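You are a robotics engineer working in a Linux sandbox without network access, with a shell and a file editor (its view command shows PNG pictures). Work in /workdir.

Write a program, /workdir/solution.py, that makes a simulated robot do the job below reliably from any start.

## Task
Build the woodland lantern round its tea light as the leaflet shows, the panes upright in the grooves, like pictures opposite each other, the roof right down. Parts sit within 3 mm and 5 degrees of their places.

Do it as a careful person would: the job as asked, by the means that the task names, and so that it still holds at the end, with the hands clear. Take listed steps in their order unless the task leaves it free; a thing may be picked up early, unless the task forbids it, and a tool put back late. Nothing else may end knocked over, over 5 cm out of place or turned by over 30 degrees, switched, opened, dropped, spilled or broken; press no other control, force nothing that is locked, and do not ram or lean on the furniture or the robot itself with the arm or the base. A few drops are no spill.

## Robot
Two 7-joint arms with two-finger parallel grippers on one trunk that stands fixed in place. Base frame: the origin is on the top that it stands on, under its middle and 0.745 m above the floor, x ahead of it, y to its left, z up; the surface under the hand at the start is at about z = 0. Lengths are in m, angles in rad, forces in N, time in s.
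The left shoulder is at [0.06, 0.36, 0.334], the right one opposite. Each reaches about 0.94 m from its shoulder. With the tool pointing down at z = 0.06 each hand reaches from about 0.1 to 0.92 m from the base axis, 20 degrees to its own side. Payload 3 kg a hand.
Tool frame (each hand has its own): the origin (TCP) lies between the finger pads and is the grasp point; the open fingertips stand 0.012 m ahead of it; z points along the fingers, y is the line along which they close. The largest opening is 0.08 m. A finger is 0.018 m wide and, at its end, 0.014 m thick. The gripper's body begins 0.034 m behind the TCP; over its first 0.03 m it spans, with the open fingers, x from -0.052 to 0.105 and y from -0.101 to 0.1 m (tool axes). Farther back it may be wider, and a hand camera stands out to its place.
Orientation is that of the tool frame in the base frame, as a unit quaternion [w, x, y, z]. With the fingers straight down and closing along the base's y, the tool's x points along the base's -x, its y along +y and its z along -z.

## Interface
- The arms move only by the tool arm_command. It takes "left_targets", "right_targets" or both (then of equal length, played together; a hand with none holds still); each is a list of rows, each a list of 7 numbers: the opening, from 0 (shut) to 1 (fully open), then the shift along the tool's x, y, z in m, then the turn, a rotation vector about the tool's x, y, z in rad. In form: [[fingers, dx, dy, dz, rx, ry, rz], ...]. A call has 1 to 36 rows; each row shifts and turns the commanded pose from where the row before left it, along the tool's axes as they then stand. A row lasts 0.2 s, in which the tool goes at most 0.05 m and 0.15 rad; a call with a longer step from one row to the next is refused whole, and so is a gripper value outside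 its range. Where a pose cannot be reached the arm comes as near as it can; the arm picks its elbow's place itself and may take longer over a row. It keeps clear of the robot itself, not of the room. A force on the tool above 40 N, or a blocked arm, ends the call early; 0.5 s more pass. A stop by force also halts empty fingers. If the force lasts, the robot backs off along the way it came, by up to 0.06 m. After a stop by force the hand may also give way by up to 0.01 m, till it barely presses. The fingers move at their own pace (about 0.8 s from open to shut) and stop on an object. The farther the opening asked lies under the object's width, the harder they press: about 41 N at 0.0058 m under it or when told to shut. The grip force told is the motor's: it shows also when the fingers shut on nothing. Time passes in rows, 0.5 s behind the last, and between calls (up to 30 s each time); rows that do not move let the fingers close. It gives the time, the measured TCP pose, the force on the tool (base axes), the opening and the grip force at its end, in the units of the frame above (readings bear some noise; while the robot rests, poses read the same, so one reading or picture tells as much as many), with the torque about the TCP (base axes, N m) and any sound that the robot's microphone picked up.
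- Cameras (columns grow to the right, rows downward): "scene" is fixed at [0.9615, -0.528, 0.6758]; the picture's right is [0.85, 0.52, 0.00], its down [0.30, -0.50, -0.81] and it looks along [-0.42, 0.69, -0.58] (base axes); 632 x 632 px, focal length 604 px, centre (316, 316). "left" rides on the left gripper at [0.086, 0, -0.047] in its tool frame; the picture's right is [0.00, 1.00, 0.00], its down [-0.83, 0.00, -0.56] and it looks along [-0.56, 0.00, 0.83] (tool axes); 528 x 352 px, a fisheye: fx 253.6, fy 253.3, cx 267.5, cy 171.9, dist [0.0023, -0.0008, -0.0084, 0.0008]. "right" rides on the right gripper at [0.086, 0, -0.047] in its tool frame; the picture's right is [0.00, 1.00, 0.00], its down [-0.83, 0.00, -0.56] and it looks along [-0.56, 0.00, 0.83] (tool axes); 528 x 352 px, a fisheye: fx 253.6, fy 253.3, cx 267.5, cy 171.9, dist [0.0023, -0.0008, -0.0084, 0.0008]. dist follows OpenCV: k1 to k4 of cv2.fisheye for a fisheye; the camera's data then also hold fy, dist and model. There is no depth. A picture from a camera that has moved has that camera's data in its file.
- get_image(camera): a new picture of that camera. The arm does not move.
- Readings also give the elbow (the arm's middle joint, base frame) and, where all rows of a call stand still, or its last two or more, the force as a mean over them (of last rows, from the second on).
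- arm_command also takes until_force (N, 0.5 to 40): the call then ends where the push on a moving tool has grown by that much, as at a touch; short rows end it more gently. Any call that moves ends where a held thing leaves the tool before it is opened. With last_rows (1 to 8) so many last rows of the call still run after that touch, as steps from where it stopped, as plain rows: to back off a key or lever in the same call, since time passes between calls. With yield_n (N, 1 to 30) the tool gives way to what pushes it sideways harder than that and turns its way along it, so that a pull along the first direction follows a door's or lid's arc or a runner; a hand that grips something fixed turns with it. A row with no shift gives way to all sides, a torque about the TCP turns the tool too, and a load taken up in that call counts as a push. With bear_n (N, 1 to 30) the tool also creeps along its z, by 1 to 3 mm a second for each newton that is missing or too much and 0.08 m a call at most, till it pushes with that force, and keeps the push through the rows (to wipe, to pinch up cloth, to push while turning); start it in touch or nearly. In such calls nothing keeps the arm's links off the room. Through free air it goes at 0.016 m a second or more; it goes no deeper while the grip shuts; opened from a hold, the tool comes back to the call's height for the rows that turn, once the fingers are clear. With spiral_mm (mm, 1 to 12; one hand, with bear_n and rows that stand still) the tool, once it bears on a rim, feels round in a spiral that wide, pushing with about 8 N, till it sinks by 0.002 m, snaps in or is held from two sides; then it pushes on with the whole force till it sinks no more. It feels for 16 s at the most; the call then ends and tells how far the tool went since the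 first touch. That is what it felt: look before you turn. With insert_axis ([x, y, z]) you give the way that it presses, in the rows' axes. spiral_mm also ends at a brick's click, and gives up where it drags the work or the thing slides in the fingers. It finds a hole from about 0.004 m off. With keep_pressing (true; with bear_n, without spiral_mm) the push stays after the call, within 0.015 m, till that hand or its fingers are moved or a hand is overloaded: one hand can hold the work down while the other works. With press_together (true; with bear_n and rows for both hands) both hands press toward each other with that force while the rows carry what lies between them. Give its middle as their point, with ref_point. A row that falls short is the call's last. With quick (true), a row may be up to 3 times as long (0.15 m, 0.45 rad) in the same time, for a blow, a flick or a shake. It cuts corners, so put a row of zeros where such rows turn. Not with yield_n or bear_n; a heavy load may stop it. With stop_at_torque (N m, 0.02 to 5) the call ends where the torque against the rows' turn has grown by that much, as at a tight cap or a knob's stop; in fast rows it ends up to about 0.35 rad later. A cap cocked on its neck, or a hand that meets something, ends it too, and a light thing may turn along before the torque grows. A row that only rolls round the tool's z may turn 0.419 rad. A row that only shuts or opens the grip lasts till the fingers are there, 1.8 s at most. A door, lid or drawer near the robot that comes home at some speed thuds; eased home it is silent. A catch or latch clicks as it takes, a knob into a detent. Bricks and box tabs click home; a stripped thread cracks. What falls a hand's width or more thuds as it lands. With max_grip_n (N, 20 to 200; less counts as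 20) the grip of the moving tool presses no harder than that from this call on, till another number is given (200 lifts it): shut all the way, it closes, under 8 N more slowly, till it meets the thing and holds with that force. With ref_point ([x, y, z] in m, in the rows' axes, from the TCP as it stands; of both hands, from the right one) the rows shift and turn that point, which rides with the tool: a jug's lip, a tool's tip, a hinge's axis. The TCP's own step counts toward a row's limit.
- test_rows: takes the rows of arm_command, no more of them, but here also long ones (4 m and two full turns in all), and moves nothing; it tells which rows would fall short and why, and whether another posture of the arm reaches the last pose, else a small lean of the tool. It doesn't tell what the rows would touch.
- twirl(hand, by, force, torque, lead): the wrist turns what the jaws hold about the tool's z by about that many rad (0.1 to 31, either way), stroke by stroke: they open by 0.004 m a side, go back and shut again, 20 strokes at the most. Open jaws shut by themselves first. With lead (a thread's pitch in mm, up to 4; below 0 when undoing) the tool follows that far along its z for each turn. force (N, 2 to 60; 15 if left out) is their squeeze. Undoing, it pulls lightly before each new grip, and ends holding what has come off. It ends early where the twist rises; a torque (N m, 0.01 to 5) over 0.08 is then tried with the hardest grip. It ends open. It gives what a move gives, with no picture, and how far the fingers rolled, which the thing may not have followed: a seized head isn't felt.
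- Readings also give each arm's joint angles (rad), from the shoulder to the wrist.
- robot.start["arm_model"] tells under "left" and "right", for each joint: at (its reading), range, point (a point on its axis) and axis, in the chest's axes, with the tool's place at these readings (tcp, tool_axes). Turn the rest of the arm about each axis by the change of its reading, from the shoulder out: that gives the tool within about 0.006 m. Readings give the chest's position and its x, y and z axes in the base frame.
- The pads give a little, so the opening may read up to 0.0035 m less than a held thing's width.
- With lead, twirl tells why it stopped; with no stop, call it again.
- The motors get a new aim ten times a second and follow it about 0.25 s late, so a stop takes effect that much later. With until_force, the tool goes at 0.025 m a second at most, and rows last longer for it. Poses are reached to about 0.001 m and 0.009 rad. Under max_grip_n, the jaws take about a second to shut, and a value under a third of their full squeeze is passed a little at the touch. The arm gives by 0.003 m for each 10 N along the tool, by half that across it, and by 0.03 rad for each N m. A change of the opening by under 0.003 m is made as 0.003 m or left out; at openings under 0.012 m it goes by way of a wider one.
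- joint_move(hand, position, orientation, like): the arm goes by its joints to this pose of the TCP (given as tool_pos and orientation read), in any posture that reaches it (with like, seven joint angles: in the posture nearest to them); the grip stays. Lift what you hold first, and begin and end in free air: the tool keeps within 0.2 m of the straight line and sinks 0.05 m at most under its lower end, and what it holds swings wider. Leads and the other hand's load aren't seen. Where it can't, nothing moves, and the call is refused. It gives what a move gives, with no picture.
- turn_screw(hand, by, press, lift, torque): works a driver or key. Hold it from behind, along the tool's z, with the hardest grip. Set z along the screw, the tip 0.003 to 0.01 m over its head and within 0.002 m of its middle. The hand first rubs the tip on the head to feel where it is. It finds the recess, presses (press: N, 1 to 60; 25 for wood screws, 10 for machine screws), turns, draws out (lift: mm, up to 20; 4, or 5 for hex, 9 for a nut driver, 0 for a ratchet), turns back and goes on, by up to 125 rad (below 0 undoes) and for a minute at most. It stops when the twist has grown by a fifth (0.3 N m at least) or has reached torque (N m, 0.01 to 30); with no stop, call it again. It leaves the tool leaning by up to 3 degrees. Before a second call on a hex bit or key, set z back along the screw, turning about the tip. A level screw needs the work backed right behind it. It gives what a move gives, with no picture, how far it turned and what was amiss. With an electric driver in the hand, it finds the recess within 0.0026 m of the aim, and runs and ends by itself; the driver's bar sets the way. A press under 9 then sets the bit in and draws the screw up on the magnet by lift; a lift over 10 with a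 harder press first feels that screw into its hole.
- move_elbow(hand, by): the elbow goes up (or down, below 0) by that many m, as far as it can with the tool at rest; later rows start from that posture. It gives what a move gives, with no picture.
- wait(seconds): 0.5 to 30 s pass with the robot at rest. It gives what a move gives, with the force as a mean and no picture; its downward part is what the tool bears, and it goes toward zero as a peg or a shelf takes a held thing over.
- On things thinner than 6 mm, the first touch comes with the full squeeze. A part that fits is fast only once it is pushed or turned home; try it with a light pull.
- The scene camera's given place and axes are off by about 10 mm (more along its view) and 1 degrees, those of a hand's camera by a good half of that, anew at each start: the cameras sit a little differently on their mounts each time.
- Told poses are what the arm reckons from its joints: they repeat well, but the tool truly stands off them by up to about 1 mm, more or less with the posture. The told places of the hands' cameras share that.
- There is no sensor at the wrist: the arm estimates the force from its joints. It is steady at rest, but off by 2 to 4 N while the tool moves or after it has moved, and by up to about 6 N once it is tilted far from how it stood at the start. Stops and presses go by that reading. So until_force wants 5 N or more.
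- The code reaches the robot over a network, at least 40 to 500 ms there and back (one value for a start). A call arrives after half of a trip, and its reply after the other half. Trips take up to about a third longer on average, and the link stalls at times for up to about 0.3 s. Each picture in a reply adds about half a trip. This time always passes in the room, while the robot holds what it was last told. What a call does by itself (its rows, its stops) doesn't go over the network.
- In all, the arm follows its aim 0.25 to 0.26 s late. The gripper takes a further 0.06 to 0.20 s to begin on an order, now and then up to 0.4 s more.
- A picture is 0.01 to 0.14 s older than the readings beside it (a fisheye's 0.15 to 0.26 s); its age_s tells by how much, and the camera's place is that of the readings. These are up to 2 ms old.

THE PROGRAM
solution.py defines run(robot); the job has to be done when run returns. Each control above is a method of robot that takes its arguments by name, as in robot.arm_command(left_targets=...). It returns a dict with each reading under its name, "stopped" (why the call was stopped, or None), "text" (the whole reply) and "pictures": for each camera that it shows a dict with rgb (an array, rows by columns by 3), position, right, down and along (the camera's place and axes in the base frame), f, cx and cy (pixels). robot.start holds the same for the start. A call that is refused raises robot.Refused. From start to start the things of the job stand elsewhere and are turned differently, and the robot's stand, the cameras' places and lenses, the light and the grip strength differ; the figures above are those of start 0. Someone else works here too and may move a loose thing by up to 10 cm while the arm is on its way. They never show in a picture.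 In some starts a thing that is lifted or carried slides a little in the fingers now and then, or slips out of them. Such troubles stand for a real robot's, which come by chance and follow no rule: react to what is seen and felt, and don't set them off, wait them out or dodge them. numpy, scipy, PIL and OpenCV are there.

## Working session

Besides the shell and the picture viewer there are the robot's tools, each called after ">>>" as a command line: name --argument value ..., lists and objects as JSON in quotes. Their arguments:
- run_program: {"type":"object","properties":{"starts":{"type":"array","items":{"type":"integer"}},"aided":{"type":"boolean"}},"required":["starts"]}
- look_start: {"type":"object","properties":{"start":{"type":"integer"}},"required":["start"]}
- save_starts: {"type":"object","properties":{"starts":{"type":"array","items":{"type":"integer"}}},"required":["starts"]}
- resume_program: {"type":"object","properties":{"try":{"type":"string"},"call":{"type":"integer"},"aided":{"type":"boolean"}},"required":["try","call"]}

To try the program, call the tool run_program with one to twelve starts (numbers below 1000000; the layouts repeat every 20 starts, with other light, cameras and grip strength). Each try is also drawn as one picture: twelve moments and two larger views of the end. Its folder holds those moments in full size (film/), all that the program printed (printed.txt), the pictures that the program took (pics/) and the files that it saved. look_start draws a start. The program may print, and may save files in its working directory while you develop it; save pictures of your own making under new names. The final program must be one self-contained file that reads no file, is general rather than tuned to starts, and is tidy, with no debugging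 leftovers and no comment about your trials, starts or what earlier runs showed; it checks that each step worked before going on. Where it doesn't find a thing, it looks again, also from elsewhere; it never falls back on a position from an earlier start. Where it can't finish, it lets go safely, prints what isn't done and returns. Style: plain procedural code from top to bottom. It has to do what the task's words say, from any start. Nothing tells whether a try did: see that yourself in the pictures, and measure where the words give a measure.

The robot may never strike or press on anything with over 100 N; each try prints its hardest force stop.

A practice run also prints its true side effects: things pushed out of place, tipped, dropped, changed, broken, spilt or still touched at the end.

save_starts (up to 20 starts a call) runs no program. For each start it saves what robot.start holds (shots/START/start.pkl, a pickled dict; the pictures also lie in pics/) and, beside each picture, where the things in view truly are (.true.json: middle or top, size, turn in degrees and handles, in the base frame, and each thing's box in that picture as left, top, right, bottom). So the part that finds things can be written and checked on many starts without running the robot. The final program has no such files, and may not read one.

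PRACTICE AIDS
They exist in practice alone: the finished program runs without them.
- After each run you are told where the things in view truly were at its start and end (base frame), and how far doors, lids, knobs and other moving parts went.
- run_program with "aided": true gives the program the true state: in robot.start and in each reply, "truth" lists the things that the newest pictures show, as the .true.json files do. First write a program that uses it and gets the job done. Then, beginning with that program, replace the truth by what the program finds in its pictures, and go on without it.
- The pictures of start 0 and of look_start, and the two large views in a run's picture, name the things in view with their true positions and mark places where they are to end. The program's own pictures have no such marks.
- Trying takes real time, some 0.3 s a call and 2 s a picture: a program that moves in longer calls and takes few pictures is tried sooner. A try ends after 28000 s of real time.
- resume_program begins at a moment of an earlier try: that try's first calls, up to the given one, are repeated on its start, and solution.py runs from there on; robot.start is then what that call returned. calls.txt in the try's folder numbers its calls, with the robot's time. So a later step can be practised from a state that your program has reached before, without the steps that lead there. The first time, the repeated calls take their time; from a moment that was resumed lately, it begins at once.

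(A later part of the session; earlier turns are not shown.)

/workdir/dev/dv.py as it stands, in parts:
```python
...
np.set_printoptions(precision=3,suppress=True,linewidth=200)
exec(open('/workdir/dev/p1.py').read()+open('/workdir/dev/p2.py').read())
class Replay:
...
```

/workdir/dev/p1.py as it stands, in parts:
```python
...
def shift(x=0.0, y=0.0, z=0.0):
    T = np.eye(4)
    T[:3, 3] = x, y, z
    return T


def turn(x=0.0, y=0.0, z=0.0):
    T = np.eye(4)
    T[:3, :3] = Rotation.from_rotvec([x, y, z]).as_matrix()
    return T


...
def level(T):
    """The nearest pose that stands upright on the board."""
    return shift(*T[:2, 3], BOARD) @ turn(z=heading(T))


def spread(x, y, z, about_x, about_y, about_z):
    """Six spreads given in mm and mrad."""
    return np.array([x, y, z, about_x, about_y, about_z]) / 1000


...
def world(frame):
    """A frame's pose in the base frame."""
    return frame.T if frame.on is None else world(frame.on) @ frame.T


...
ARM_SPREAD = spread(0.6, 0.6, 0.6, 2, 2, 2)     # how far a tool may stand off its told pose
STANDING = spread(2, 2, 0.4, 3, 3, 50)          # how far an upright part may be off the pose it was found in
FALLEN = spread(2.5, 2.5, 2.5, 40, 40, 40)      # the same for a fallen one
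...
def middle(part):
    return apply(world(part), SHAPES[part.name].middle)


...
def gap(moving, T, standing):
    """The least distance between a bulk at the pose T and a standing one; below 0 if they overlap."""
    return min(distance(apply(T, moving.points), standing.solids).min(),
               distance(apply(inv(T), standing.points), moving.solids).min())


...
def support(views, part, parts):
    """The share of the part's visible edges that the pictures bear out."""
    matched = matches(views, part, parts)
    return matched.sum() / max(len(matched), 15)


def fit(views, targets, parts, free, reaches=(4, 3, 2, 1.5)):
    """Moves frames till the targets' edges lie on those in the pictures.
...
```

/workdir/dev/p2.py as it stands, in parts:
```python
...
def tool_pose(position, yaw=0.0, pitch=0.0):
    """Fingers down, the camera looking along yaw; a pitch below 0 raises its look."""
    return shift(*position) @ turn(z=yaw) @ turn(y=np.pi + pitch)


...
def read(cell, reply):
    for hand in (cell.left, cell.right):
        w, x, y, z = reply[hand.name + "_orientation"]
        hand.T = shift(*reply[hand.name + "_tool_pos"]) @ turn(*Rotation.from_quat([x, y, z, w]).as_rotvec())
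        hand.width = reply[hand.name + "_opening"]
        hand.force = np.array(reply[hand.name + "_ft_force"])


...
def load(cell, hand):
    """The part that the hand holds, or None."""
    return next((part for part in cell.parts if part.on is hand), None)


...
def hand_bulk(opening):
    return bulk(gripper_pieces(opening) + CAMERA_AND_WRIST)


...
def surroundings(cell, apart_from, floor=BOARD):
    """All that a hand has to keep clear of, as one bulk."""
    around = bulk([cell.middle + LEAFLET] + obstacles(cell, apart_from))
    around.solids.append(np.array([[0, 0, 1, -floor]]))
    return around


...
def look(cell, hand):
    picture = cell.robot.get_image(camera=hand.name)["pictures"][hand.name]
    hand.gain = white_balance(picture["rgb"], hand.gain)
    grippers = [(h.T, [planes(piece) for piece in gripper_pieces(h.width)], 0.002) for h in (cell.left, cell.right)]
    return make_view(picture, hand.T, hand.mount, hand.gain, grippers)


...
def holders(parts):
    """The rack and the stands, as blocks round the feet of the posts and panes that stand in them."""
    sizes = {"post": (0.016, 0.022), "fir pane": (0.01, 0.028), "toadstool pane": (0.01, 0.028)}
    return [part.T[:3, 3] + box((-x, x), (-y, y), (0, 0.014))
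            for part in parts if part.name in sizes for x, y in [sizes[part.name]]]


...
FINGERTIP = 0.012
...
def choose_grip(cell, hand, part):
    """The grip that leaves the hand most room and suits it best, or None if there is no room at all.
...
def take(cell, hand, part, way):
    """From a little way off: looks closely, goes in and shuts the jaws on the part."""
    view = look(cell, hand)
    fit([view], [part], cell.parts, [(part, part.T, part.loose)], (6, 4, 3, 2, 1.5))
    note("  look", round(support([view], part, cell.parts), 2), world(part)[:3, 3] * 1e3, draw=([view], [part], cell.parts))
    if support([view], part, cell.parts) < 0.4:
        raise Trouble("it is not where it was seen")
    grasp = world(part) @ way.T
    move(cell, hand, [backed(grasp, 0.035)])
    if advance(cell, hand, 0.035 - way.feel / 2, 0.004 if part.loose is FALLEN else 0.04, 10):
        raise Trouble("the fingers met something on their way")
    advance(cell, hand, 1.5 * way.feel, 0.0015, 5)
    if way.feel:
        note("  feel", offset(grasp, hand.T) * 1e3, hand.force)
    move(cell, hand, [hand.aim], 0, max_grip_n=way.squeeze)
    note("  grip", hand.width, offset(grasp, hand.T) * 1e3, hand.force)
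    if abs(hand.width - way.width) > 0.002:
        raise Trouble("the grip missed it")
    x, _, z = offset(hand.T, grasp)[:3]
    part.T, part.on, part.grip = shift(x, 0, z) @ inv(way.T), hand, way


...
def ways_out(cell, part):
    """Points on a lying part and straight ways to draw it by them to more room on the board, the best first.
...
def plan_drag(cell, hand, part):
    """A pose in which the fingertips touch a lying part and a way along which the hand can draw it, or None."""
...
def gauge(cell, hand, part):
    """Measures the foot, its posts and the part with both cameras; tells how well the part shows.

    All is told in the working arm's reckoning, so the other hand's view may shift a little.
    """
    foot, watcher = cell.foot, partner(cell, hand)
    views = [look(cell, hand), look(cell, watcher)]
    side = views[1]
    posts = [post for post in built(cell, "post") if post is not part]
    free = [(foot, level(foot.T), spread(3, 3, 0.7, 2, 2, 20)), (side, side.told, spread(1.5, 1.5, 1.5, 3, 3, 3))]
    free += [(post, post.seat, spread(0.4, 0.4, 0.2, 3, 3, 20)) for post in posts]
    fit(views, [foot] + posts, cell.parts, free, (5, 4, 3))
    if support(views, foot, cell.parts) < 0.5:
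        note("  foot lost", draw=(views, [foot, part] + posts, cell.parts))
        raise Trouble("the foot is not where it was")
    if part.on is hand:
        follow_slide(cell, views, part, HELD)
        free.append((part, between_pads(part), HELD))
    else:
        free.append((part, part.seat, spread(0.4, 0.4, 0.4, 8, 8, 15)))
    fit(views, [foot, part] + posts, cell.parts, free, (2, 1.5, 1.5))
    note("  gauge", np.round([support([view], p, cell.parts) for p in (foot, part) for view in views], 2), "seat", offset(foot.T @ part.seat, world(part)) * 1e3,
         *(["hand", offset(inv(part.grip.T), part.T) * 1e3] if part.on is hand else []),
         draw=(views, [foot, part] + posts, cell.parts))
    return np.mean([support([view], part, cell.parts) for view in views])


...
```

View /workdir/pics/b.png

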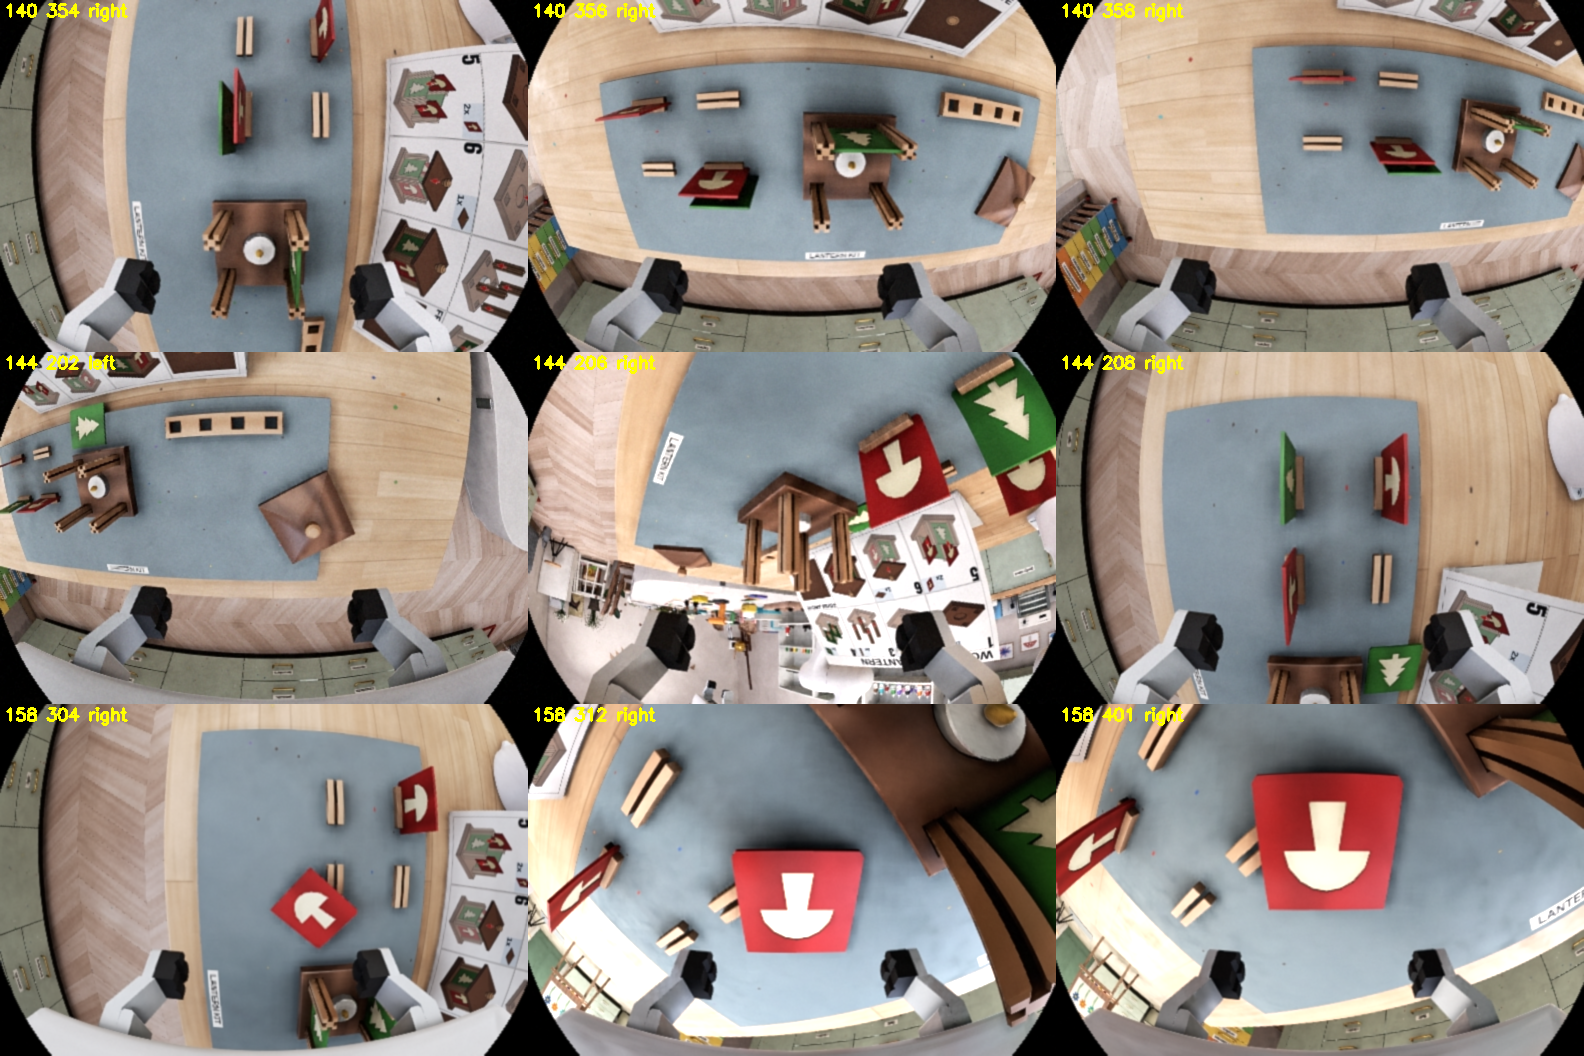

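```bash
cd /workdir && python3 - <<'E'
p='dev/p2.py'; s=open(p).read()
def rep(a,b):
    global s
    assert s.count(a)==1,a
    s=s.replace(a,b)
rep('''    view = look(cell, hand)
    fit([view], [part], cell.parts, [(part, part.T, part.loose)], (6, 4, 3, 2, 1.5))
    note("  look", round(support([view], part, cell.parts), 2), world(part)[:3, 3] * 1e3, draw=([view], [part], cell.parts))
    if support([view], part, cell.parts) < 0.4:
''','''    views = [look(cell, each) for each in (hand, part.on) if each]
    free = [(part, part.T, part.loose)] + [(view, view.told, OTHER_ARM) for view in views[1:]]
    fit(views, [part], cell.parts, free, (6, 4, 3, 2, 1.5))
    note("  look", [round(support([view], part, cell.parts), 2) for view in views], world(part)[:3, 3] * 1e3, draw=(views, [part], cell.parts))
    if max(support([view], part, cell.parts) for view in views) < 0.4:
''')
rep("(side, side.told, spread(1.5, 1.5, 1.5, 3, 3, 3))","(side, side.told, OTHER_ARM)")
open(p,'w').write(s)
p='dev/p1.py'; s=open(p).read()
rep('''STANDING = spread(''','''OTHER_ARM = spread(1.5, 1.5, 1.5, 3, 3, 3)      # how far one arm's reckoning may differ from the other's
STANDING = spread(''')
open(p,'w').write(s)
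E
cat > dev/cs.py <<'E'
exec(open('/workdir/dev/dv.py').read())
def note(*a,**k): pass
def state(run,a,first_run=None):
    D=pickle.load(open(f'/workdir/runs/{run}/drawn.pkl','rb')); D0=pickle.load(open(f'/workdir/runs/{first_run or run}/drawn.pkl','rb'))
    left,right=(Record(name=n,side=s,on=None) for n,s in (('left',1),('right',-1)))
    parts=[Record(name=n,T=T,on=None,loose=STANDING) for n,T in D[a][2]]; foot=next(p for p in parts if p.name=='foot')
    part=Record(name=D[a][1][0][0],T=D[a][1][0][1],on=None,loose=FALLEN)
    cell=Record(left=left,right=right,foot=foot,parts=parts+[part],middle=level(foot.T)[:3,3],tried=[],holders=holders([Record(name=n,T=T) for n,T in D0[min(D0)][2]]))
    return cell,part
E
python3 - <<'E'
exec(open('/workdir/dev/cs.py').read())
for run,a,fr in (('041_start144',215,None),('029_start91',31,'024_start91')):
    cell,part=state(run,a,fr); print(middle(part)-cell.middle,[p.name for p in cell.parts])
    W=ways_out(cell,part); print(len(W),[(np.round((np.array(t)-cell.middle)*1e3).tolist(),np.round(w*1e3).tolist()) for t,w in W[:6]])
    around=surroundings(cell,part,-0.02)
    for touch in list(dict.fromkeys(t for t,w in W))[:5]:
        R=[]
        for k in range(16):
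            for pitch in (-0.4,-0.2,0,0.25,0.5,0.75,1.0):
              for roll in (-0.25,0,0.25):
                tool=tool_pose(touch,k*np.pi/8,pitch)@turn(x=roll)@shift(0.009*np.sign(pitch),0,-FINGERTIP)
                R.append((round(gap(hand_bulk(0),tool,around)*1e3,1),k,pitch,roll))
        print(np.round((np.array(touch)-cell.middle)*1e3),[(float(a),b,c,d) for a,b,c,d in sorted(R)[::-1][:5]])
E
```

```text
[-0.103 -0.029  0.002] ['foot', 'roof', 'tea light', 'fir pane', 'toadstool pane', 'toadstool pane', 'post', 'post', 'post', 'post', 'fir pane']
0 []
[-0.112 -0.129  0.005] ['foot', 'roof', 'tea light', 'fir pane', 'fir pane', 'toadstool pane', 'post', 'post', 'post', 'post', 'toadstool pane']
0 []
```

```bash
cd /workdir && python3 - <<'E'
exec(open('/workdir/dev/cs.py').read())
cell,part=state('041_start144',215)
around=surroundings(cell,part,-0.02); c=middle(part)
for d in ((0,0),(0.02,-0.018),(-0.02,-0.018),(0,-0.018),(0,-0.06),(0.01,-0.07)):
    touch=c+(*d,0.002); R=[]
    for k in range(16):
        for pitch in (-0.2,0,0.25,0.5,0.75,1.0):
            tool=tool_pose(touch,k*np.pi/8,pitch)@shift(0.009*np.sign(pitch),0,-FINGERTIP)
            R.append((round(gap(hand_bulk(0),tool,around)*1e3,1),k,pitch))
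    print(d,[(float(a),b,c) for a,b,c in sorted(R)[::-1][:7]])
T0=part.T
for d in ((0,-0.03),(0,-0.05),(0,-0.065),(0.03,-0.065),(0,0.1),(0,0.12)):
    part.T=shift(*d)@T0; w=choose_grip(cell,cell.right,part); print(d,bool(w),plan_drag(cell,cell.right,part) is not None)
E
```

```text
(0, 0) [(-5.6, 9, -0.2), (-10.7, 9, 0), (-12.7, 0, 0.25), (-16.2, 1, 0.25), (-18.0, 15, 0.25), (-18.8, 2, 0.25), (-19.0, 14, 0.25)]
(0.02, -0.018) [(-12.6, 2, -0.2), (-12.8, 14, -0.2), (-15.0, 10, 0), (-15.0, 2, 0), (-15.2, 1, 0), (-15.4, 3, -0.2), (-15.9, 12, 0.5)]
(-0.02, -0.018) [(-10.9, 7, -0.2), (-13.3, 15, 0.5), (-14.5, 9, -0.2), (-18.1, 1, 0.5), (-18.6, 0, 0.5), (-20.3, 2, 0.5), (-22.0, 14, 0.5)]
(0, -0.018) [(-10.1, 7, -0.2), (-10.7, 7, 0), (-12.7, 0, 0.25), (-13.9, 2, 0.25), (-16.2, 15, 0.25), (-16.2, 1, 0.25), (-16.3, 10, -0.2)]
(0, -0.06) [(4.5, 8, -0.2), (-0.4, 8, 0), (-10.7, 7, 0), (-11.5, 7, -0.2), (-11.9, 0, 0.5), (-12.7, 0, 0.25), (-13.9, 2, 0.25)]
(0.01, -0.07) [(6.5, 8, 0), (-0.5, 8, -0.2), (-3.7, 0, 0.25), (-5.0, 2, 0.25), (-7.0, 9, 0), (-7.0, 9, -0.2), (-7.2, 1, 0.25)]
(0, -0.03) False False
(0, -0.05) False False
(0, -0.065) False False
(0.03, -0.065) False False
(0, 0.1) False False
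(0, 0.12) False True
```

```bash
cd /workdir; ls; ls dev; wc -l solution.py dev/p1.py dev/p2.py; cmp solution.py dev/final_v2.py && echo same
```

```text
dev
pics
runs
shots
solution.py
start0
base.py
core.py
cs.py
dr.py
dv.py
endv.py
ev.py
exp1.py
exp2.py
exp3.py
exp4.py
exp5.py
exp6.py
exp7.py
fallen.pkl
final.py
final_v1.py
final_v2.py
footmove.py
fp.py
fq.py
fs.py
lastpane.py
m0.pkl
mk.sh
mont.py
moved.py
ov.py
p1.py
p1_v1.py
p1_v2.py
p1_v3.py
p1_v4.py
p2.py
p2_v1.py
p2_v2.py
p2_v3.py
p2_v4.py
posts.pkl
pv.py
show.py
sm.sh
st.py
t1.py
t10.py
t11.py
t12.py
t13.py
t14.py
t15.py
t16.py
t2.py
t3.py
t4.py
t5.py
t6.py
t7.py
t8.py
t9.py
tail.py
tea.sh
tl.py
told_mount.pkl
tr.py
vis0.py
z.py
  1459 solution.py
   559 dev/p1.py
   952 dev/p2.py
  2970 total
same
```

```bash
cd /workdir; cat dev/p2.py | head -520
```

```text
# ---------------------------------------------------------------- hands

GIVE = 0.0003       # how far the arm gives along the tool for each newton


class Trouble(Exception):
    """A step did not work out."""


def tool_pose(position, yaw=0.0, pitch=0.0):
    """Fingers down, the camera looking along yaw; a pitch below 0 raises its look."""
    return shift(*position) @ turn(z=yaw) @ turn(y=np.pi + pitch)


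def raised(T, height):
    return shift(z=height) @ T


def backed(tool, length):
    return tool @ shift(z=-length)


def bearing(hand, tool):
    """A tool's pose as its place, its lean about x and y, and its yaw within the turn that the wrist allows."""
    lean = unit(np.cross((0, 0, -1), tool[:3, 2])) * np.arccos(np.clip(-tool[2, 2], -1, 1))
    yaw = heading(turn(*-lean) @ tool @ turn(y=np.pi))
    return np.r_[tool[:3, 3], lean[:2], (yaw + hand.side + np.pi) % (2 * np.pi) - np.pi - hand.side]


def awkwardness(hand, tool):
    """How far the hand is turned and leant from the way that suits it best."""
    *_, about_x, about_y, yaw = bearing(hand, tool)
    return abs(yaw + hand.side * 0.6) + 5 * (about_x ** 2 + about_y ** 2)


def partner(cell, hand):
    return cell.right if hand is cell.left else cell.left


def read(cell, reply):
    for hand in (cell.left, cell.right):
        w, x, y, z = reply[hand.name + "_orientation"]
        hand.T = shift(*reply[hand.name + "_tool_pos"]) @ turn(*Rotation.from_quat([x, y, z, w]).as_rotvec())
        hand.width = reply[hand.name + "_opening"]
        hand.force = np.array(reply[hand.name + "_ft_force"])


def between(A, B, share):
    T = A @ turn(*offset(A, B)[3:] * share)
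    T[:3, 3] += (B[:3, 3] - A[:3, 3]) * share
    return T


def move(cell, hand, goals, opening=None, pace=0.04, **options):
    """Takes the tool through the goals in straight lines; tells why it stopped early, if it did.

    Rows build on the commanded pose, so hand.aim keeps track of that.
    """
    if opening is not None:
        hand.opening = opening
    path = [hand.aim]
    for goal in goals:
        start, way = path[-1], offset(path[-1], goal)
        count = int(max(1, np.ceil(norm(way[:3]) / pace), np.ceil(norm(way[3:]) / 0.12)))
        path += [between(start, goal, (k + 1) / count) for k in range(count)]
    for first in range(0, len(path) - 1, 36):
        legs = list(zip(path[first:first + 36], path[first + 1:]))
        rows = [[hand.opening / 0.08, *offset(A, B).tolist()] for A, B in legs]
        reply = cell.robot.arm_command(**{hand.name + "_targets": rows}, **options)
        read(cell, reply)
        hand.aim = legs[-1][1]
        if reply["stopped"]:
            passed = [between(A, B, share) for A, B in legs for share in np.linspace(0, 1, 41)]
            hand.aim = min(passed, key=lambda T: norm(offset(T, hand.T) * (1, 1, 1, 0.1, 0.1, 0.1)))
            return reply["stopped"]
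    return None


def move_freely(cell, hand, goals, opening=None, pace=0.04):
    """A move that ends in free air, where the tool stands as commanded: a clear difference is an error in hand.aim."""
    stopped = move(cell, hand, goals, opening, pace)
    error = hand.T[:3, 3] - hand.aim[:3, 3]
    if stopped or norm(offset(hand.aim, hand.T) * (1, 1, 1, .1, .1, .1)) > 0.004: note("  off aim", hand.name, offset(hand.aim, hand.T) * 1e3, hand.force)
    if stopped or norm(offset(hand.aim, hand.T)[3:]) > 0.025:
        hand.aim = hand.T
    elif norm(error) > 0.0012:
        hand.aim = shift(*error) @ hand.aim
    if stopped or norm(error) > 0.02:
        raise Trouble(stopped or "the arm fell short")


def lower(cell, hand, depth, force):
    """Lowers the tool by depth at most, ending where it bears on something with that force."""
    rise = max(5, force - max(0, hand.force[2]))
    return move(cell, hand, [raised(hand.aim, -depth)], pace=0.004, until_force=rise)


def advance(cell, hand, length, stride, force):
    """Goes ahead along the tool till it meets something with that force, and tells whether it did.

    The arm's own stop can miss a touch, so the force is also read after each stride.
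    """
    count, idle = int(np.ceil(length / stride)), hand.force
    for _ in range(count):
        if move(cell, hand, [backed(hand.aim, -length / count)], until_force=force):
            return True
        push = (idle - hand.force) @ hand.T[:3, 2]
        if push > force:
            note("  pushed", push)
            move(cell, hand, [backed(hand.aim, GIVE * (push - 1))])
            return True
    return False


def load(cell, hand):
    """The part that the hand holds, or None."""
    return next((part for part in cell.parts if part.on is hand), None)


@cache
def hand_bulk(opening):
    return bulk(gripper_pieces(opening) + CAMERA_AND_WRIST)


def loaded_bulk(opening, part):
    return bulk(gripper_pieces(opening) + CAMERA_AND_WRIST + (placed(part.T, part.name) if part else []))


def obstacles(cell, apart_from=None):
    """The pieces of all that is on the board."""
    parts = [part for part in cell.parts if part is not apart_from]
    return cell.holders + [piece for part in parts for piece in placed(world(part), part.name)]


def surroundings(cell, apart_from, floor=BOARD):
    """All that a hand has to keep clear of, as one bulk."""
    around = bulk([cell.middle + LEAFLET] + obstacles(cell, apart_from))
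    around.solids.append(np.array([[0, 0, 1, -floor]]))
    return around


def travel(cell, hand, goal, opening=None):
    """Goes to the goal over whatever stands in the way, with room for a carried part to slide."""
    part = load(cell, hand)
    body, around = loaded_bulk(max(hand.width, opening or 0), part), surroundings(cell, part)
    start, end = bearing(hand, hand.aim), bearing(hand, goal)
    count = 2 + int(max(norm(end[:3] - start[:3]) / 0.03, norm(end[3:] - start[3:]) / 0.11))
    path = [shift(x, y) @ turn(about_x, about_y) @ tool_pose((0, 0, 0), yaw)
            for x, y, _, about_x, about_y, yaw in np.linspace(start, end, count)]
    profiles = []
    for order in (1, -1):
        height, heights = 0, []
        for T, least in zip(path[::order], np.linspace(start[2], end[2], count)[::order]):
            height = max(height, least)
            while height < 0.35 and gap(body, raised(T, height), around) < 0.025:
                height += 0.005
            heights.append(height)
        profiles.append(heights[::order])
    heights = maximum_filter1d(np.min(profiles, axis=0), 3)
    move_freely(cell, hand, [raised(T, height) for T, height in zip(path, heights)] + [goal], opening)


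def stand_by(cell, hand, goal):
    """Takes the open hand to the goal, unless it is there."""
    if norm(offset(hand.aim, goal)) > 0.02:
        travel(cell, hand, goal, 0.08)


# ---------------------------------------------------------------- looking round

KIT = {"roof": 1, "tea light": 1, "fir pane": 2, "toadstool pane": 2, "post": 4}

# the room behind the foot that is left to the leaflet
LEAFLET = box((-0.36, -0.135), (-0.35, 0.3), (-0.03,)) + box((-0.28,), (-0.35, 0.3), (0.26,))


def white_balance(rgb, otherwise):
    """Gains that give the blue-grey kit board its usual colour."""
    r, g, b = cv2.blur(rgb[:220], (5, 5)).astype(float).transpose(2, 0, 1)
    board = (b > 1.03 * r) & (g > r) & (g > 70)
    if board.sum() < 8000:
        return otherwise
    return np.array([135, 149, 158]) / np.median(rgb[:220][board], axis=0)


def look(cell, hand):
    picture = cell.robot.get_image(camera=hand.name)["pictures"][hand.name]
    hand.gain = white_balance(picture["rgb"], hand.gain)
    grippers = [(h.T, [planes(piece) for piece in gripper_pieces(h.width)], 0.002) for h in (cell.left, cell.right)]
    return make_view(picture, hand.T, hand.mount, hand.gain, grippers)


def resting_pose(cell, hand):
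    return tool_pose((0.48, cell.middle[1] + hand.side * 0.28, 0.31), 0, 0.2)


def watching_pose(cell, hand):
    return tool_pose(cell.foot.T[:3, 3] + (0.13, hand.side * 0.17, 0.17), -hand.side * 2.22, -0.55)


def rest(cell, hand):
    """Takes the open hand to its resting place, and the arm, whose elbow wanders, back to its first posture."""
    goal = resting_pose(cell, hand)
    stand_by(cell, hand, goal)
    x, y, z, w = Rotation.from_matrix(goal[:3, :3]).as_quat().tolist()
    with suppress(cell.robot.Refused):
        read(cell, cell.robot.joint_move(hand=hand.name, position=goal[:3, 3].tolist(), orientation=[w, x, y, z],
                                         like=hand.posture))
        note("  rest", hand.name, offset(goal, hand.T) * 1e3, np.array(_REC.log[-1][2][hand.name + "_joint angles"]), _REC.log[-1][2]["stopped"])
        hand.aim = goal
    move_freely(cell, hand, [goal], 0.08)


def survey_poses(cell, hand, nudge=(0, 0, 0)):
    """Where a hand sees its half of the board from: aslant, from above, from behind and from its resting place."""
    spot = cell.middle + np.add(nudge, (0, 0.2, 0.2)) * (1, hand.side, 1)
    return [watching_pose(cell, hand), tool_pose(spot, -hand.side * QUARTER, 0.5),
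            tool_pose(spot + (-0.03, 0, 0.02), 0, 0.2), resting_pose(cell, hand)]


def tour(cell, hand, goals):
    views = []
    for goal in goals:
        travel(cell, hand, goal)
        views.append(look(cell, hand))
    return views


def sight_foot(view, **region):
    """Finds the foot in one picture of a camera whose place, most of all along its view, is not yet known."""
    found = []
    for depth in (0, 0.012, -0.012, 0.024, -0.024):
        view.T = view.told @ MOUNT @ shift(z=depth) @ inv(MOUNT)
        for foot in search_standing([view], "foot", [], **region):
            foot.seen_from = view.T
            found.append(foot)
        if any(foot.share > 0.78 for foot in found):
            break
    return max(found, key=lambda foot: foot.share, default=None)


def nearest_side(T, wanted):
    """Of the four poses in which a square part looks the same, the one turned most like the wanted one."""
    return min((T @ side for side in SIDES), key=lambda T: norm(offset(T, wanted)[3:]))


def find_foot(cell):
    """Finds the foot roughly, with cameras that are not yet calibrated; the leaflet stands behind it."""
    cell.left.mount.T = cell.right.mount.T = MOUNT
    for nudge in ((0, 0, 0), (-0.05, 0, 0.04), (0.08, 0, 0)):
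        for hand in (cell.left, cell.right):
            move_freely(cell, hand, [shift(*nudge) @ resting_pose(cell, hand)])
        feet = [sight_foot(look(cell, hand)) for hand in (cell.left, cell.right)]
        feet = [foot for foot in feet if foot and foot.share > 0.72]
        if feet:
            cell.foot = max(feet, key=lambda foot: foot.share)
            cell.foot.T = level(nearest_side(cell.foot.T, np.eye(4)))
            cell.parts, cell.middle = [cell.foot], cell.foot.T[:3, 3]
            return
    raise Trouble("the foot was not found")


def calibrate(cell, hand):
    """Finds where the camera really sits on the hand, from views of the foot all round."""
    foot = cell.foot
    centre = foot.T[:3, 3]
    around = [tool_pose(centre + (0, 0, 0.16), hand.side * 0.7), tool_pose(centre + (0.02, 0, 0.15)),
              tool_pose(centre + (0, 0, 0.16), -hand.side * QUARTER)]
    views = tour(cell, hand, around + survey_poses(cell, hand))
    good = []
    for view in views:
        seen = sight_foot(view, near=centre, radius=0.045)
        view.T = view.told
        if seen and seen.share > 0.6:
            view.T = foot.T @ inv(nearest_side(seen.T, foot.T)) @ seen.seen_from
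            fit([view], [foot], [], [(view, view.T, spread(15, 15, 15, 15, 15, 15))])
            good.append(view)
    free = [(foot, level(foot.T), spread(20, 20, 0.4, 1, 1, 50)), (hand.mount, MOUNT, spread(8, 8, 15, 10, 10, 10))]
    if len(good) >= 5:
        fit(good, [foot], [], free + [(view, view.told, ARM_SPREAD) for view in good], (3, 3, 2, 1.5))
    note("cal", hand.name, len(good), offset(MOUNT, hand.mount.T) * 1e3, foot.T[:3, 3] * 1e3, np.array([support([view], foot, []) for view in views]), np.array([norm(offset(view.told, view.T)[:3]) * 1e3 for view in good]))
    if len(good) < 5 or any(norm(offset(view.told, view.T)[:3]) > 0.003 for view in good):
        raise Trouble("the views of the foot do not agree")
    return views[3:]


def missing(cell, name):
    return KIT[name] - sum(part.name == name for part in cell.parts)


def built(cell, name):
    return [part for part in cell.parts if part.name == name and part.on is cell.foot]


def unbuilt(cell, name):
    return [part for part in cell.parts if part.name == name and part.on is None]


def forget(cell, part):
    cell.parts = [other for other in cell.parts if other is not part]


def take_stock(cell, views, sure):
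    """Looks for the parts that are not known: upright ones first, if they show as well as sure, then fallen ones."""
    for name in KIT:
        if missing(cell, name):
            upright = search_standing(views, name, cell.parts, missing(cell, name))
            cell.parts += [part for part in upright if part.share > sure]
    for name in KIT:
        for _ in range(missing(cell, name)):
            part = search_fallen(views, name, cell.parts, [cell.middle + LEAFLET] + obstacles(cell))
            note("  fallen", name, round(part.share, 2), middle(part) * 1e3, "tilt", round(np.degrees(np.arccos(part.T[2, 2]))), draw=(nearest_views(views, part.T[:3, 3]), [part], cell.parts))
            if part.share > 0.45:
                cell.parts.append(part)
    note("stock", *[f"{p.name[:4]} {p.share:.2f} {(world(p)[:2, 3] * 1e3).round()}" for p in cell.parts if p.on is None])


def holders(parts):
    """The rack and the stands, as blocks round the feet of the posts and panes that stand in them."""
    sizes = {"post": (0.016, 0.022), "fir pane": (0.01, 0.028), "toadstool pane": (0.01, 0.028)}
    return [part.T[:3, 3] + box((-x, x), (-y, y), (0, 0.014))
            for part in parts if part.name in sizes for x, y in [sizes[part.name]]]


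def first_survey(cell):
    """Finds the foot, calibrates both cameras on it and finds the other parts."""
    find_foot(cell)
    stand_by(cell, cell.right, resting_pose(cell, cell.right))
    take_stock(cell, calibrate(cell, cell.left) + calibrate(cell, cell.right), 0)
    cell.holders = holders(cell.parts)
    cell.calibrated = True


def still_there(cell, views, part):
    """Whether a part shows about where it was, or is too hidden to tell; a loose one's pose is brought up to date."""
    others = [other for other in cell.parts if other is not part]
    seen = candidate(views, part.name, world(part), others, FALLEN if part.on else part.loose)
    matched = matches(nearest_views(views, middle(seen)), seen, others)
    note("  kept?", part.name, len(matched), round(matched.mean(), 2))
    if part.on is None:
        part.T = seen.T
    return len(matched) < 60 or matched.mean() > 0.45


def refind_foot(cell, views):
    """Searches round its old place for a foot that has been moved, with all that is built on it."""
    foot, old = cell.foot, cell.foot.T
    places = free_places(SHAPES["foot"], unbuilt(cell, "roof"), old[:2, 3], 0.12)
    foot.T = nearest_side(upright_poses(views, SHAPES["foot"], places)[0], old)
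    note("  refound", offset(old, foot.T) * 1e3)
    if not still_there(cell, views, foot):
        foot.T = old
        raise Trouble("the foot was not found")


def survey(cell, nudge):
    """Looks over the board again, forgets what is no longer in its place, and searches for it."""
    foot, views = cell.foot, []
    for hand in (cell.left, cell.right):
        views += tour(cell, hand, survey_poses(cell, hand, nudge))
        rest(cell, hand)
    if not still_there(cell, views, foot):
        refind_foot(cell, views)
    gone = [part for part in cell.parts if part is not foot and not still_there(cell, views, part)]
    for part in gone:
        forget(cell, part)
    take_stock(cell, views, 0.75)
    for part in gone:       # a part that was built in stays so, unless it has turned up elsewhere
        twin = next((other for other in cell.parts if norm(middle(other) - middle(part)) < 0.008), None)
        if part.on is foot and (twin or missing(cell, part.name)):
            forget(cell, twin)
            cell.parts.append(part)


# ---------------------------------------------------------------- taking hold

FINGERTIP = 0.012


def grip(point, angle, width, opening, squeeze=200, feel=0.0, about=0.0, roll=0.0):
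    """A way to hold a part: the tool's pose in the part's frame, and what the jaws read there.

    The jaws open as wide as opening on the way in and out, and go up to feel deeper if nothing is in their way.
    """
    return Record(T=turn(z=about) @ shift(*point) @ turn(y=angle) @ turn(z=roll),
                  width=width, opening=opening, squeeze=squeeze, feel=feel)


# A part is set in with its first grip, from above; the others are for picking it up when it has fallen.
PANE_GRIPS = ([grip((0, 0, 0.066), np.pi, 0.003, 0.018)]
              + [grip((x, 0, z), angle, 0.003, 0.018) for x in (0, -0.024, 0.024)
                 for z, angle in ((0.014, 0), (-0.005, 0), (0.087, np.pi))]
              + [grip((x, 0, z), QUARTER, 0.003, 0.018, roll=roll)
                 for x in (-0.022, -0.041) for z in (0.012, 0.03, 0.05, 0.07) for roll in (0, np.pi)]
              + [grip((-0.011, 0, z), QUARTER + lean, 0.072, 0.08, 20, 0.005, QUARTER, roll)
                 for z in np.arange(0.012, 0.075, 0.01) for lean in (-0.5, -0.25, 0, 0.25, 0.5) for roll in (0, np.pi)])
POST_GRIPS = ([grip((0, 0, 0.084), np.pi, 0.016, 0.028)]
              + [grip((-0.008, 0, z), QUARTER + lean, 0.016, 0.028, feel=0.005)
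                 for z in (0.015, 0.03, 0.045) for lean in (-0.6, -0.3, 0, 0.3)])
ROOF_GRIPS = ([grip((0, 0, 0.047), np.pi, 0.021, 0.044)]
              + [grip((x, 0.0535, -0.008), lean, 0.009, 0.024, feel=0.004, roll=roll)
                 for x in (-0.025, 0, 0.025) for lean in (-0.6, -0.3, 0, 0.3, 0.6) for roll in (0, np.pi)])
TEA_LIGHT_GRIPS = [grip((0, 0, 0.021), np.pi, 0.0365, 0.05, 20),
                   grip((-0.007, 0, 0.005), QUARTER - 0.48, 0.0365, 0.054, 20)]
GRIPS = {"tea light": TEA_LIGHT_GRIPS, "post": POST_GRIPS, "roof": ROOF_GRIPS,
         "fir pane": PANE_GRIPS, "toadstool pane": PANE_GRIPS}
TURNS = {"tea light": 24, "post": 4, "roof": 4, "fir pane": 2, "toadstool pane": 2}


def ways_round(part, T):
    """The poses in which the part looks as it does at T, the same way up."""
    return [T @ turn(z=2 * np.pi * k / TURNS[part.name]) for k in range(TURNS[part.name])]


def from_above(tool):
    """Whether the tool points down well enough, with its camera clear of the board."""
    return tool[2, 2] < -0.6 and apply(tool, CAMERA_AND_WRIST[0])[:, 2].min() > BOARD + 0.008


def room_for_two(part, way):
    """The gap that a hand with this grip leaves to another hand that takes the part by its top."""
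    top = GRIPS[part.name][0]
    giving, taking = hand_bulk(way.opening), hand_bulk(top.opening)
    return max(gap(taking, T @ top.T, giving) for T in ways_round(part, inv(way.T)))


def choose_grip(cell, hand, part):
    """The grip that leaves the hand most room and suits it best, or None if there is no room at all.

    A part that has fallen is not gripped again where that has failed.
    """
    lowest = apply(part.T, SHAPES[part.name].corners)[:, 2].min()
    around = surroundings(cell, part, min(lowest, BOARD) - 0.005)
    poses = ways_round(part, part.T)
    if part.name == "post":
        poses += ways_round(part, upside_down(part.T, part.name))
    options = []
    for way in GRIPS[part.name]:
        first = way is GRIPS[part.name][0]
        for T in (T for T in poses if from_above(T @ way.T)):
            tool, opened, shut = T @ way.T, hand_bulk(way.opening), hand_bulk(way.width)
            way_in = min(gap(opened, backed(tool, length), around) for length in (0, 0.025, 0.05))
            room = min(way_in, gap(shut, tool, around))
            failures = sum(norm(tool[:3, 3] - place) < 0.01 for place in cell.tried)
            if room > -0.002 and (first or not failures):
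                detour = 0 if first else 3 if room_for_two(part, way) > 0.003 else 7
                merit = min(room, 0.008) / 0.002 - awkwardness(hand, tool) / (1 if first else 2) - detour - 4 * failures
                options.append((merit, T, way))
    if not options:
        return None
    _, part.T, way = max(options, key=lambda option: option[0])
    note("  choose", [w is way for w in GRIPS[part.name]].index(True), round(gap(hand_bulk(way.opening), part.T @ way.T, around) * 1e3, 1), bearing(hand, part.T @ way.T)[3:])
    return way


def check_hold(hand, part):
    if hand.width < part.grip.width - 0.0025:
        raise Trouble("it slipped from the fingers")


def take(cell, hand, part, way):
    """From a little way off: looks closely, goes in and shuts the jaws on the part."""
    views = [look(cell, each) for each in (hand, part.on) if each]
    free = [(part, part.T, part.loose)] + [(view, view.told, OTHER_ARM) for view in views[1:]]
    fit(views, [part], cell.parts, free, (6, 4, 3, 2, 1.5))
    note("  look", [round(support([view], part, cell.parts), 2) for view in views], world(part)[:3, 3] * 1e3, draw=(views, [part], cell.parts))
    if max(support([view], part, cell.parts) for view in views) < 0.4:
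        raise Trouble("it is not where it was seen")
    grasp = world(part) @ way.T
    move(cell, hand, [backed(grasp, 0.035)])
    if advance(cell, hand, 0.035 - way.feel / 2, 0.004 if part.loose is FALLEN else 0.04, 10):
        raise Trouble("the fingers met something on their way")
    advance(cell, hand, 1.5 * way.feel, 0.0015, 5)
    if way.feel:
        note("  feel", offset(grasp, hand.T) * 1e3, hand.force)
    move(cell, hand, [hand.aim], 0, max_grip_n=way.squeeze)
    note("  grip", hand.width, offset(grasp, hand.T) * 1e3, hand.force)
    if abs(hand.width - way.width) > 0.002:
        raise Trouble("the grip missed it")
    x, _, z = offset(hand.T, grasp)[:3]
    part.T, part.on, part.grip = shift(x, 0, z) @ inv(way.T), hand, way


def pick(cell, hand, part, way):
    """Takes a part and lifts it; the place of a grip that fails stays on the list of those tried."""
    cell.tried.append((part.T @ way.T)[:3, 3])
    travel(cell, hand, backed(part.T @ way.T, 0.05), way.opening)
    take(cell, hand, part, way)
    cell.tried.pop()
    part.source = hand.aim
    move(cell, hand, [backed(hand.aim, 0.02)], pace=0.01)
    check_hold(hand, part)


def let_go(cell, hand, width, length):
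    move(cell, hand, [hand.aim], min(0.08, width + 0.014))
    move_freely(cell, hand, [backed(hand.aim, length)], pace=0.02)


def between_pads(part):
    """The held part's pose with only the slide and swivel that the flat pads allow."""
    x, _, z, _, swivel, _ = offset(np.eye(4), part.T @ part.grip.T)
    return shift(x, 0, z) @ turn(y=swivel) @ inv(part.grip.T)


def follow_slide(cell, views, part, loose):
    """Tries whether the pictures fit clearly better if the part has slid or swivelled between the fingers."""
    swivels = [turn(y=angle) @ inv(part.grip.T) for angle in np.arange(-0.6, 0.61, 0.025)]
    slides = [shift(x, 0, z) for x in np.arange(-0.012, 0.013, 0.002) for z in np.arange(-0.012, 0.034, 0.002)]
    poses = (np.array(slides)[:, None] @ np.array(swivels)).reshape(-1, 4, 4)
    fit(views, [part], cell.parts, [(part, between_pads(part), loose)], (5, 4, 3, 2))
    tracked, before = part.T, matches(views, part, cell.parts)
    part.T = inv(part.on.T) @ best_poses(views, SHAPES[part.name], part.on.T @ poses)[0]
    fit(views, [part], cell.parts, [(part, between_pads(part), loose)], (4, 3, 2))
    after = matches(views, part, cell.parts)
    gain = after.sum() - (~after).sum() - before.sum() + (~before).sum()
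    if norm(offset(tracked, part.T) * (1, 1, 1, 0.03, 0.03, 0.03)) > 0.001:
        note("  slide?", gain, f"{before.sum()}/{len(before)} {after.sum()}/{len(after)}", offset(tracked, part.T) * 1e3)
```

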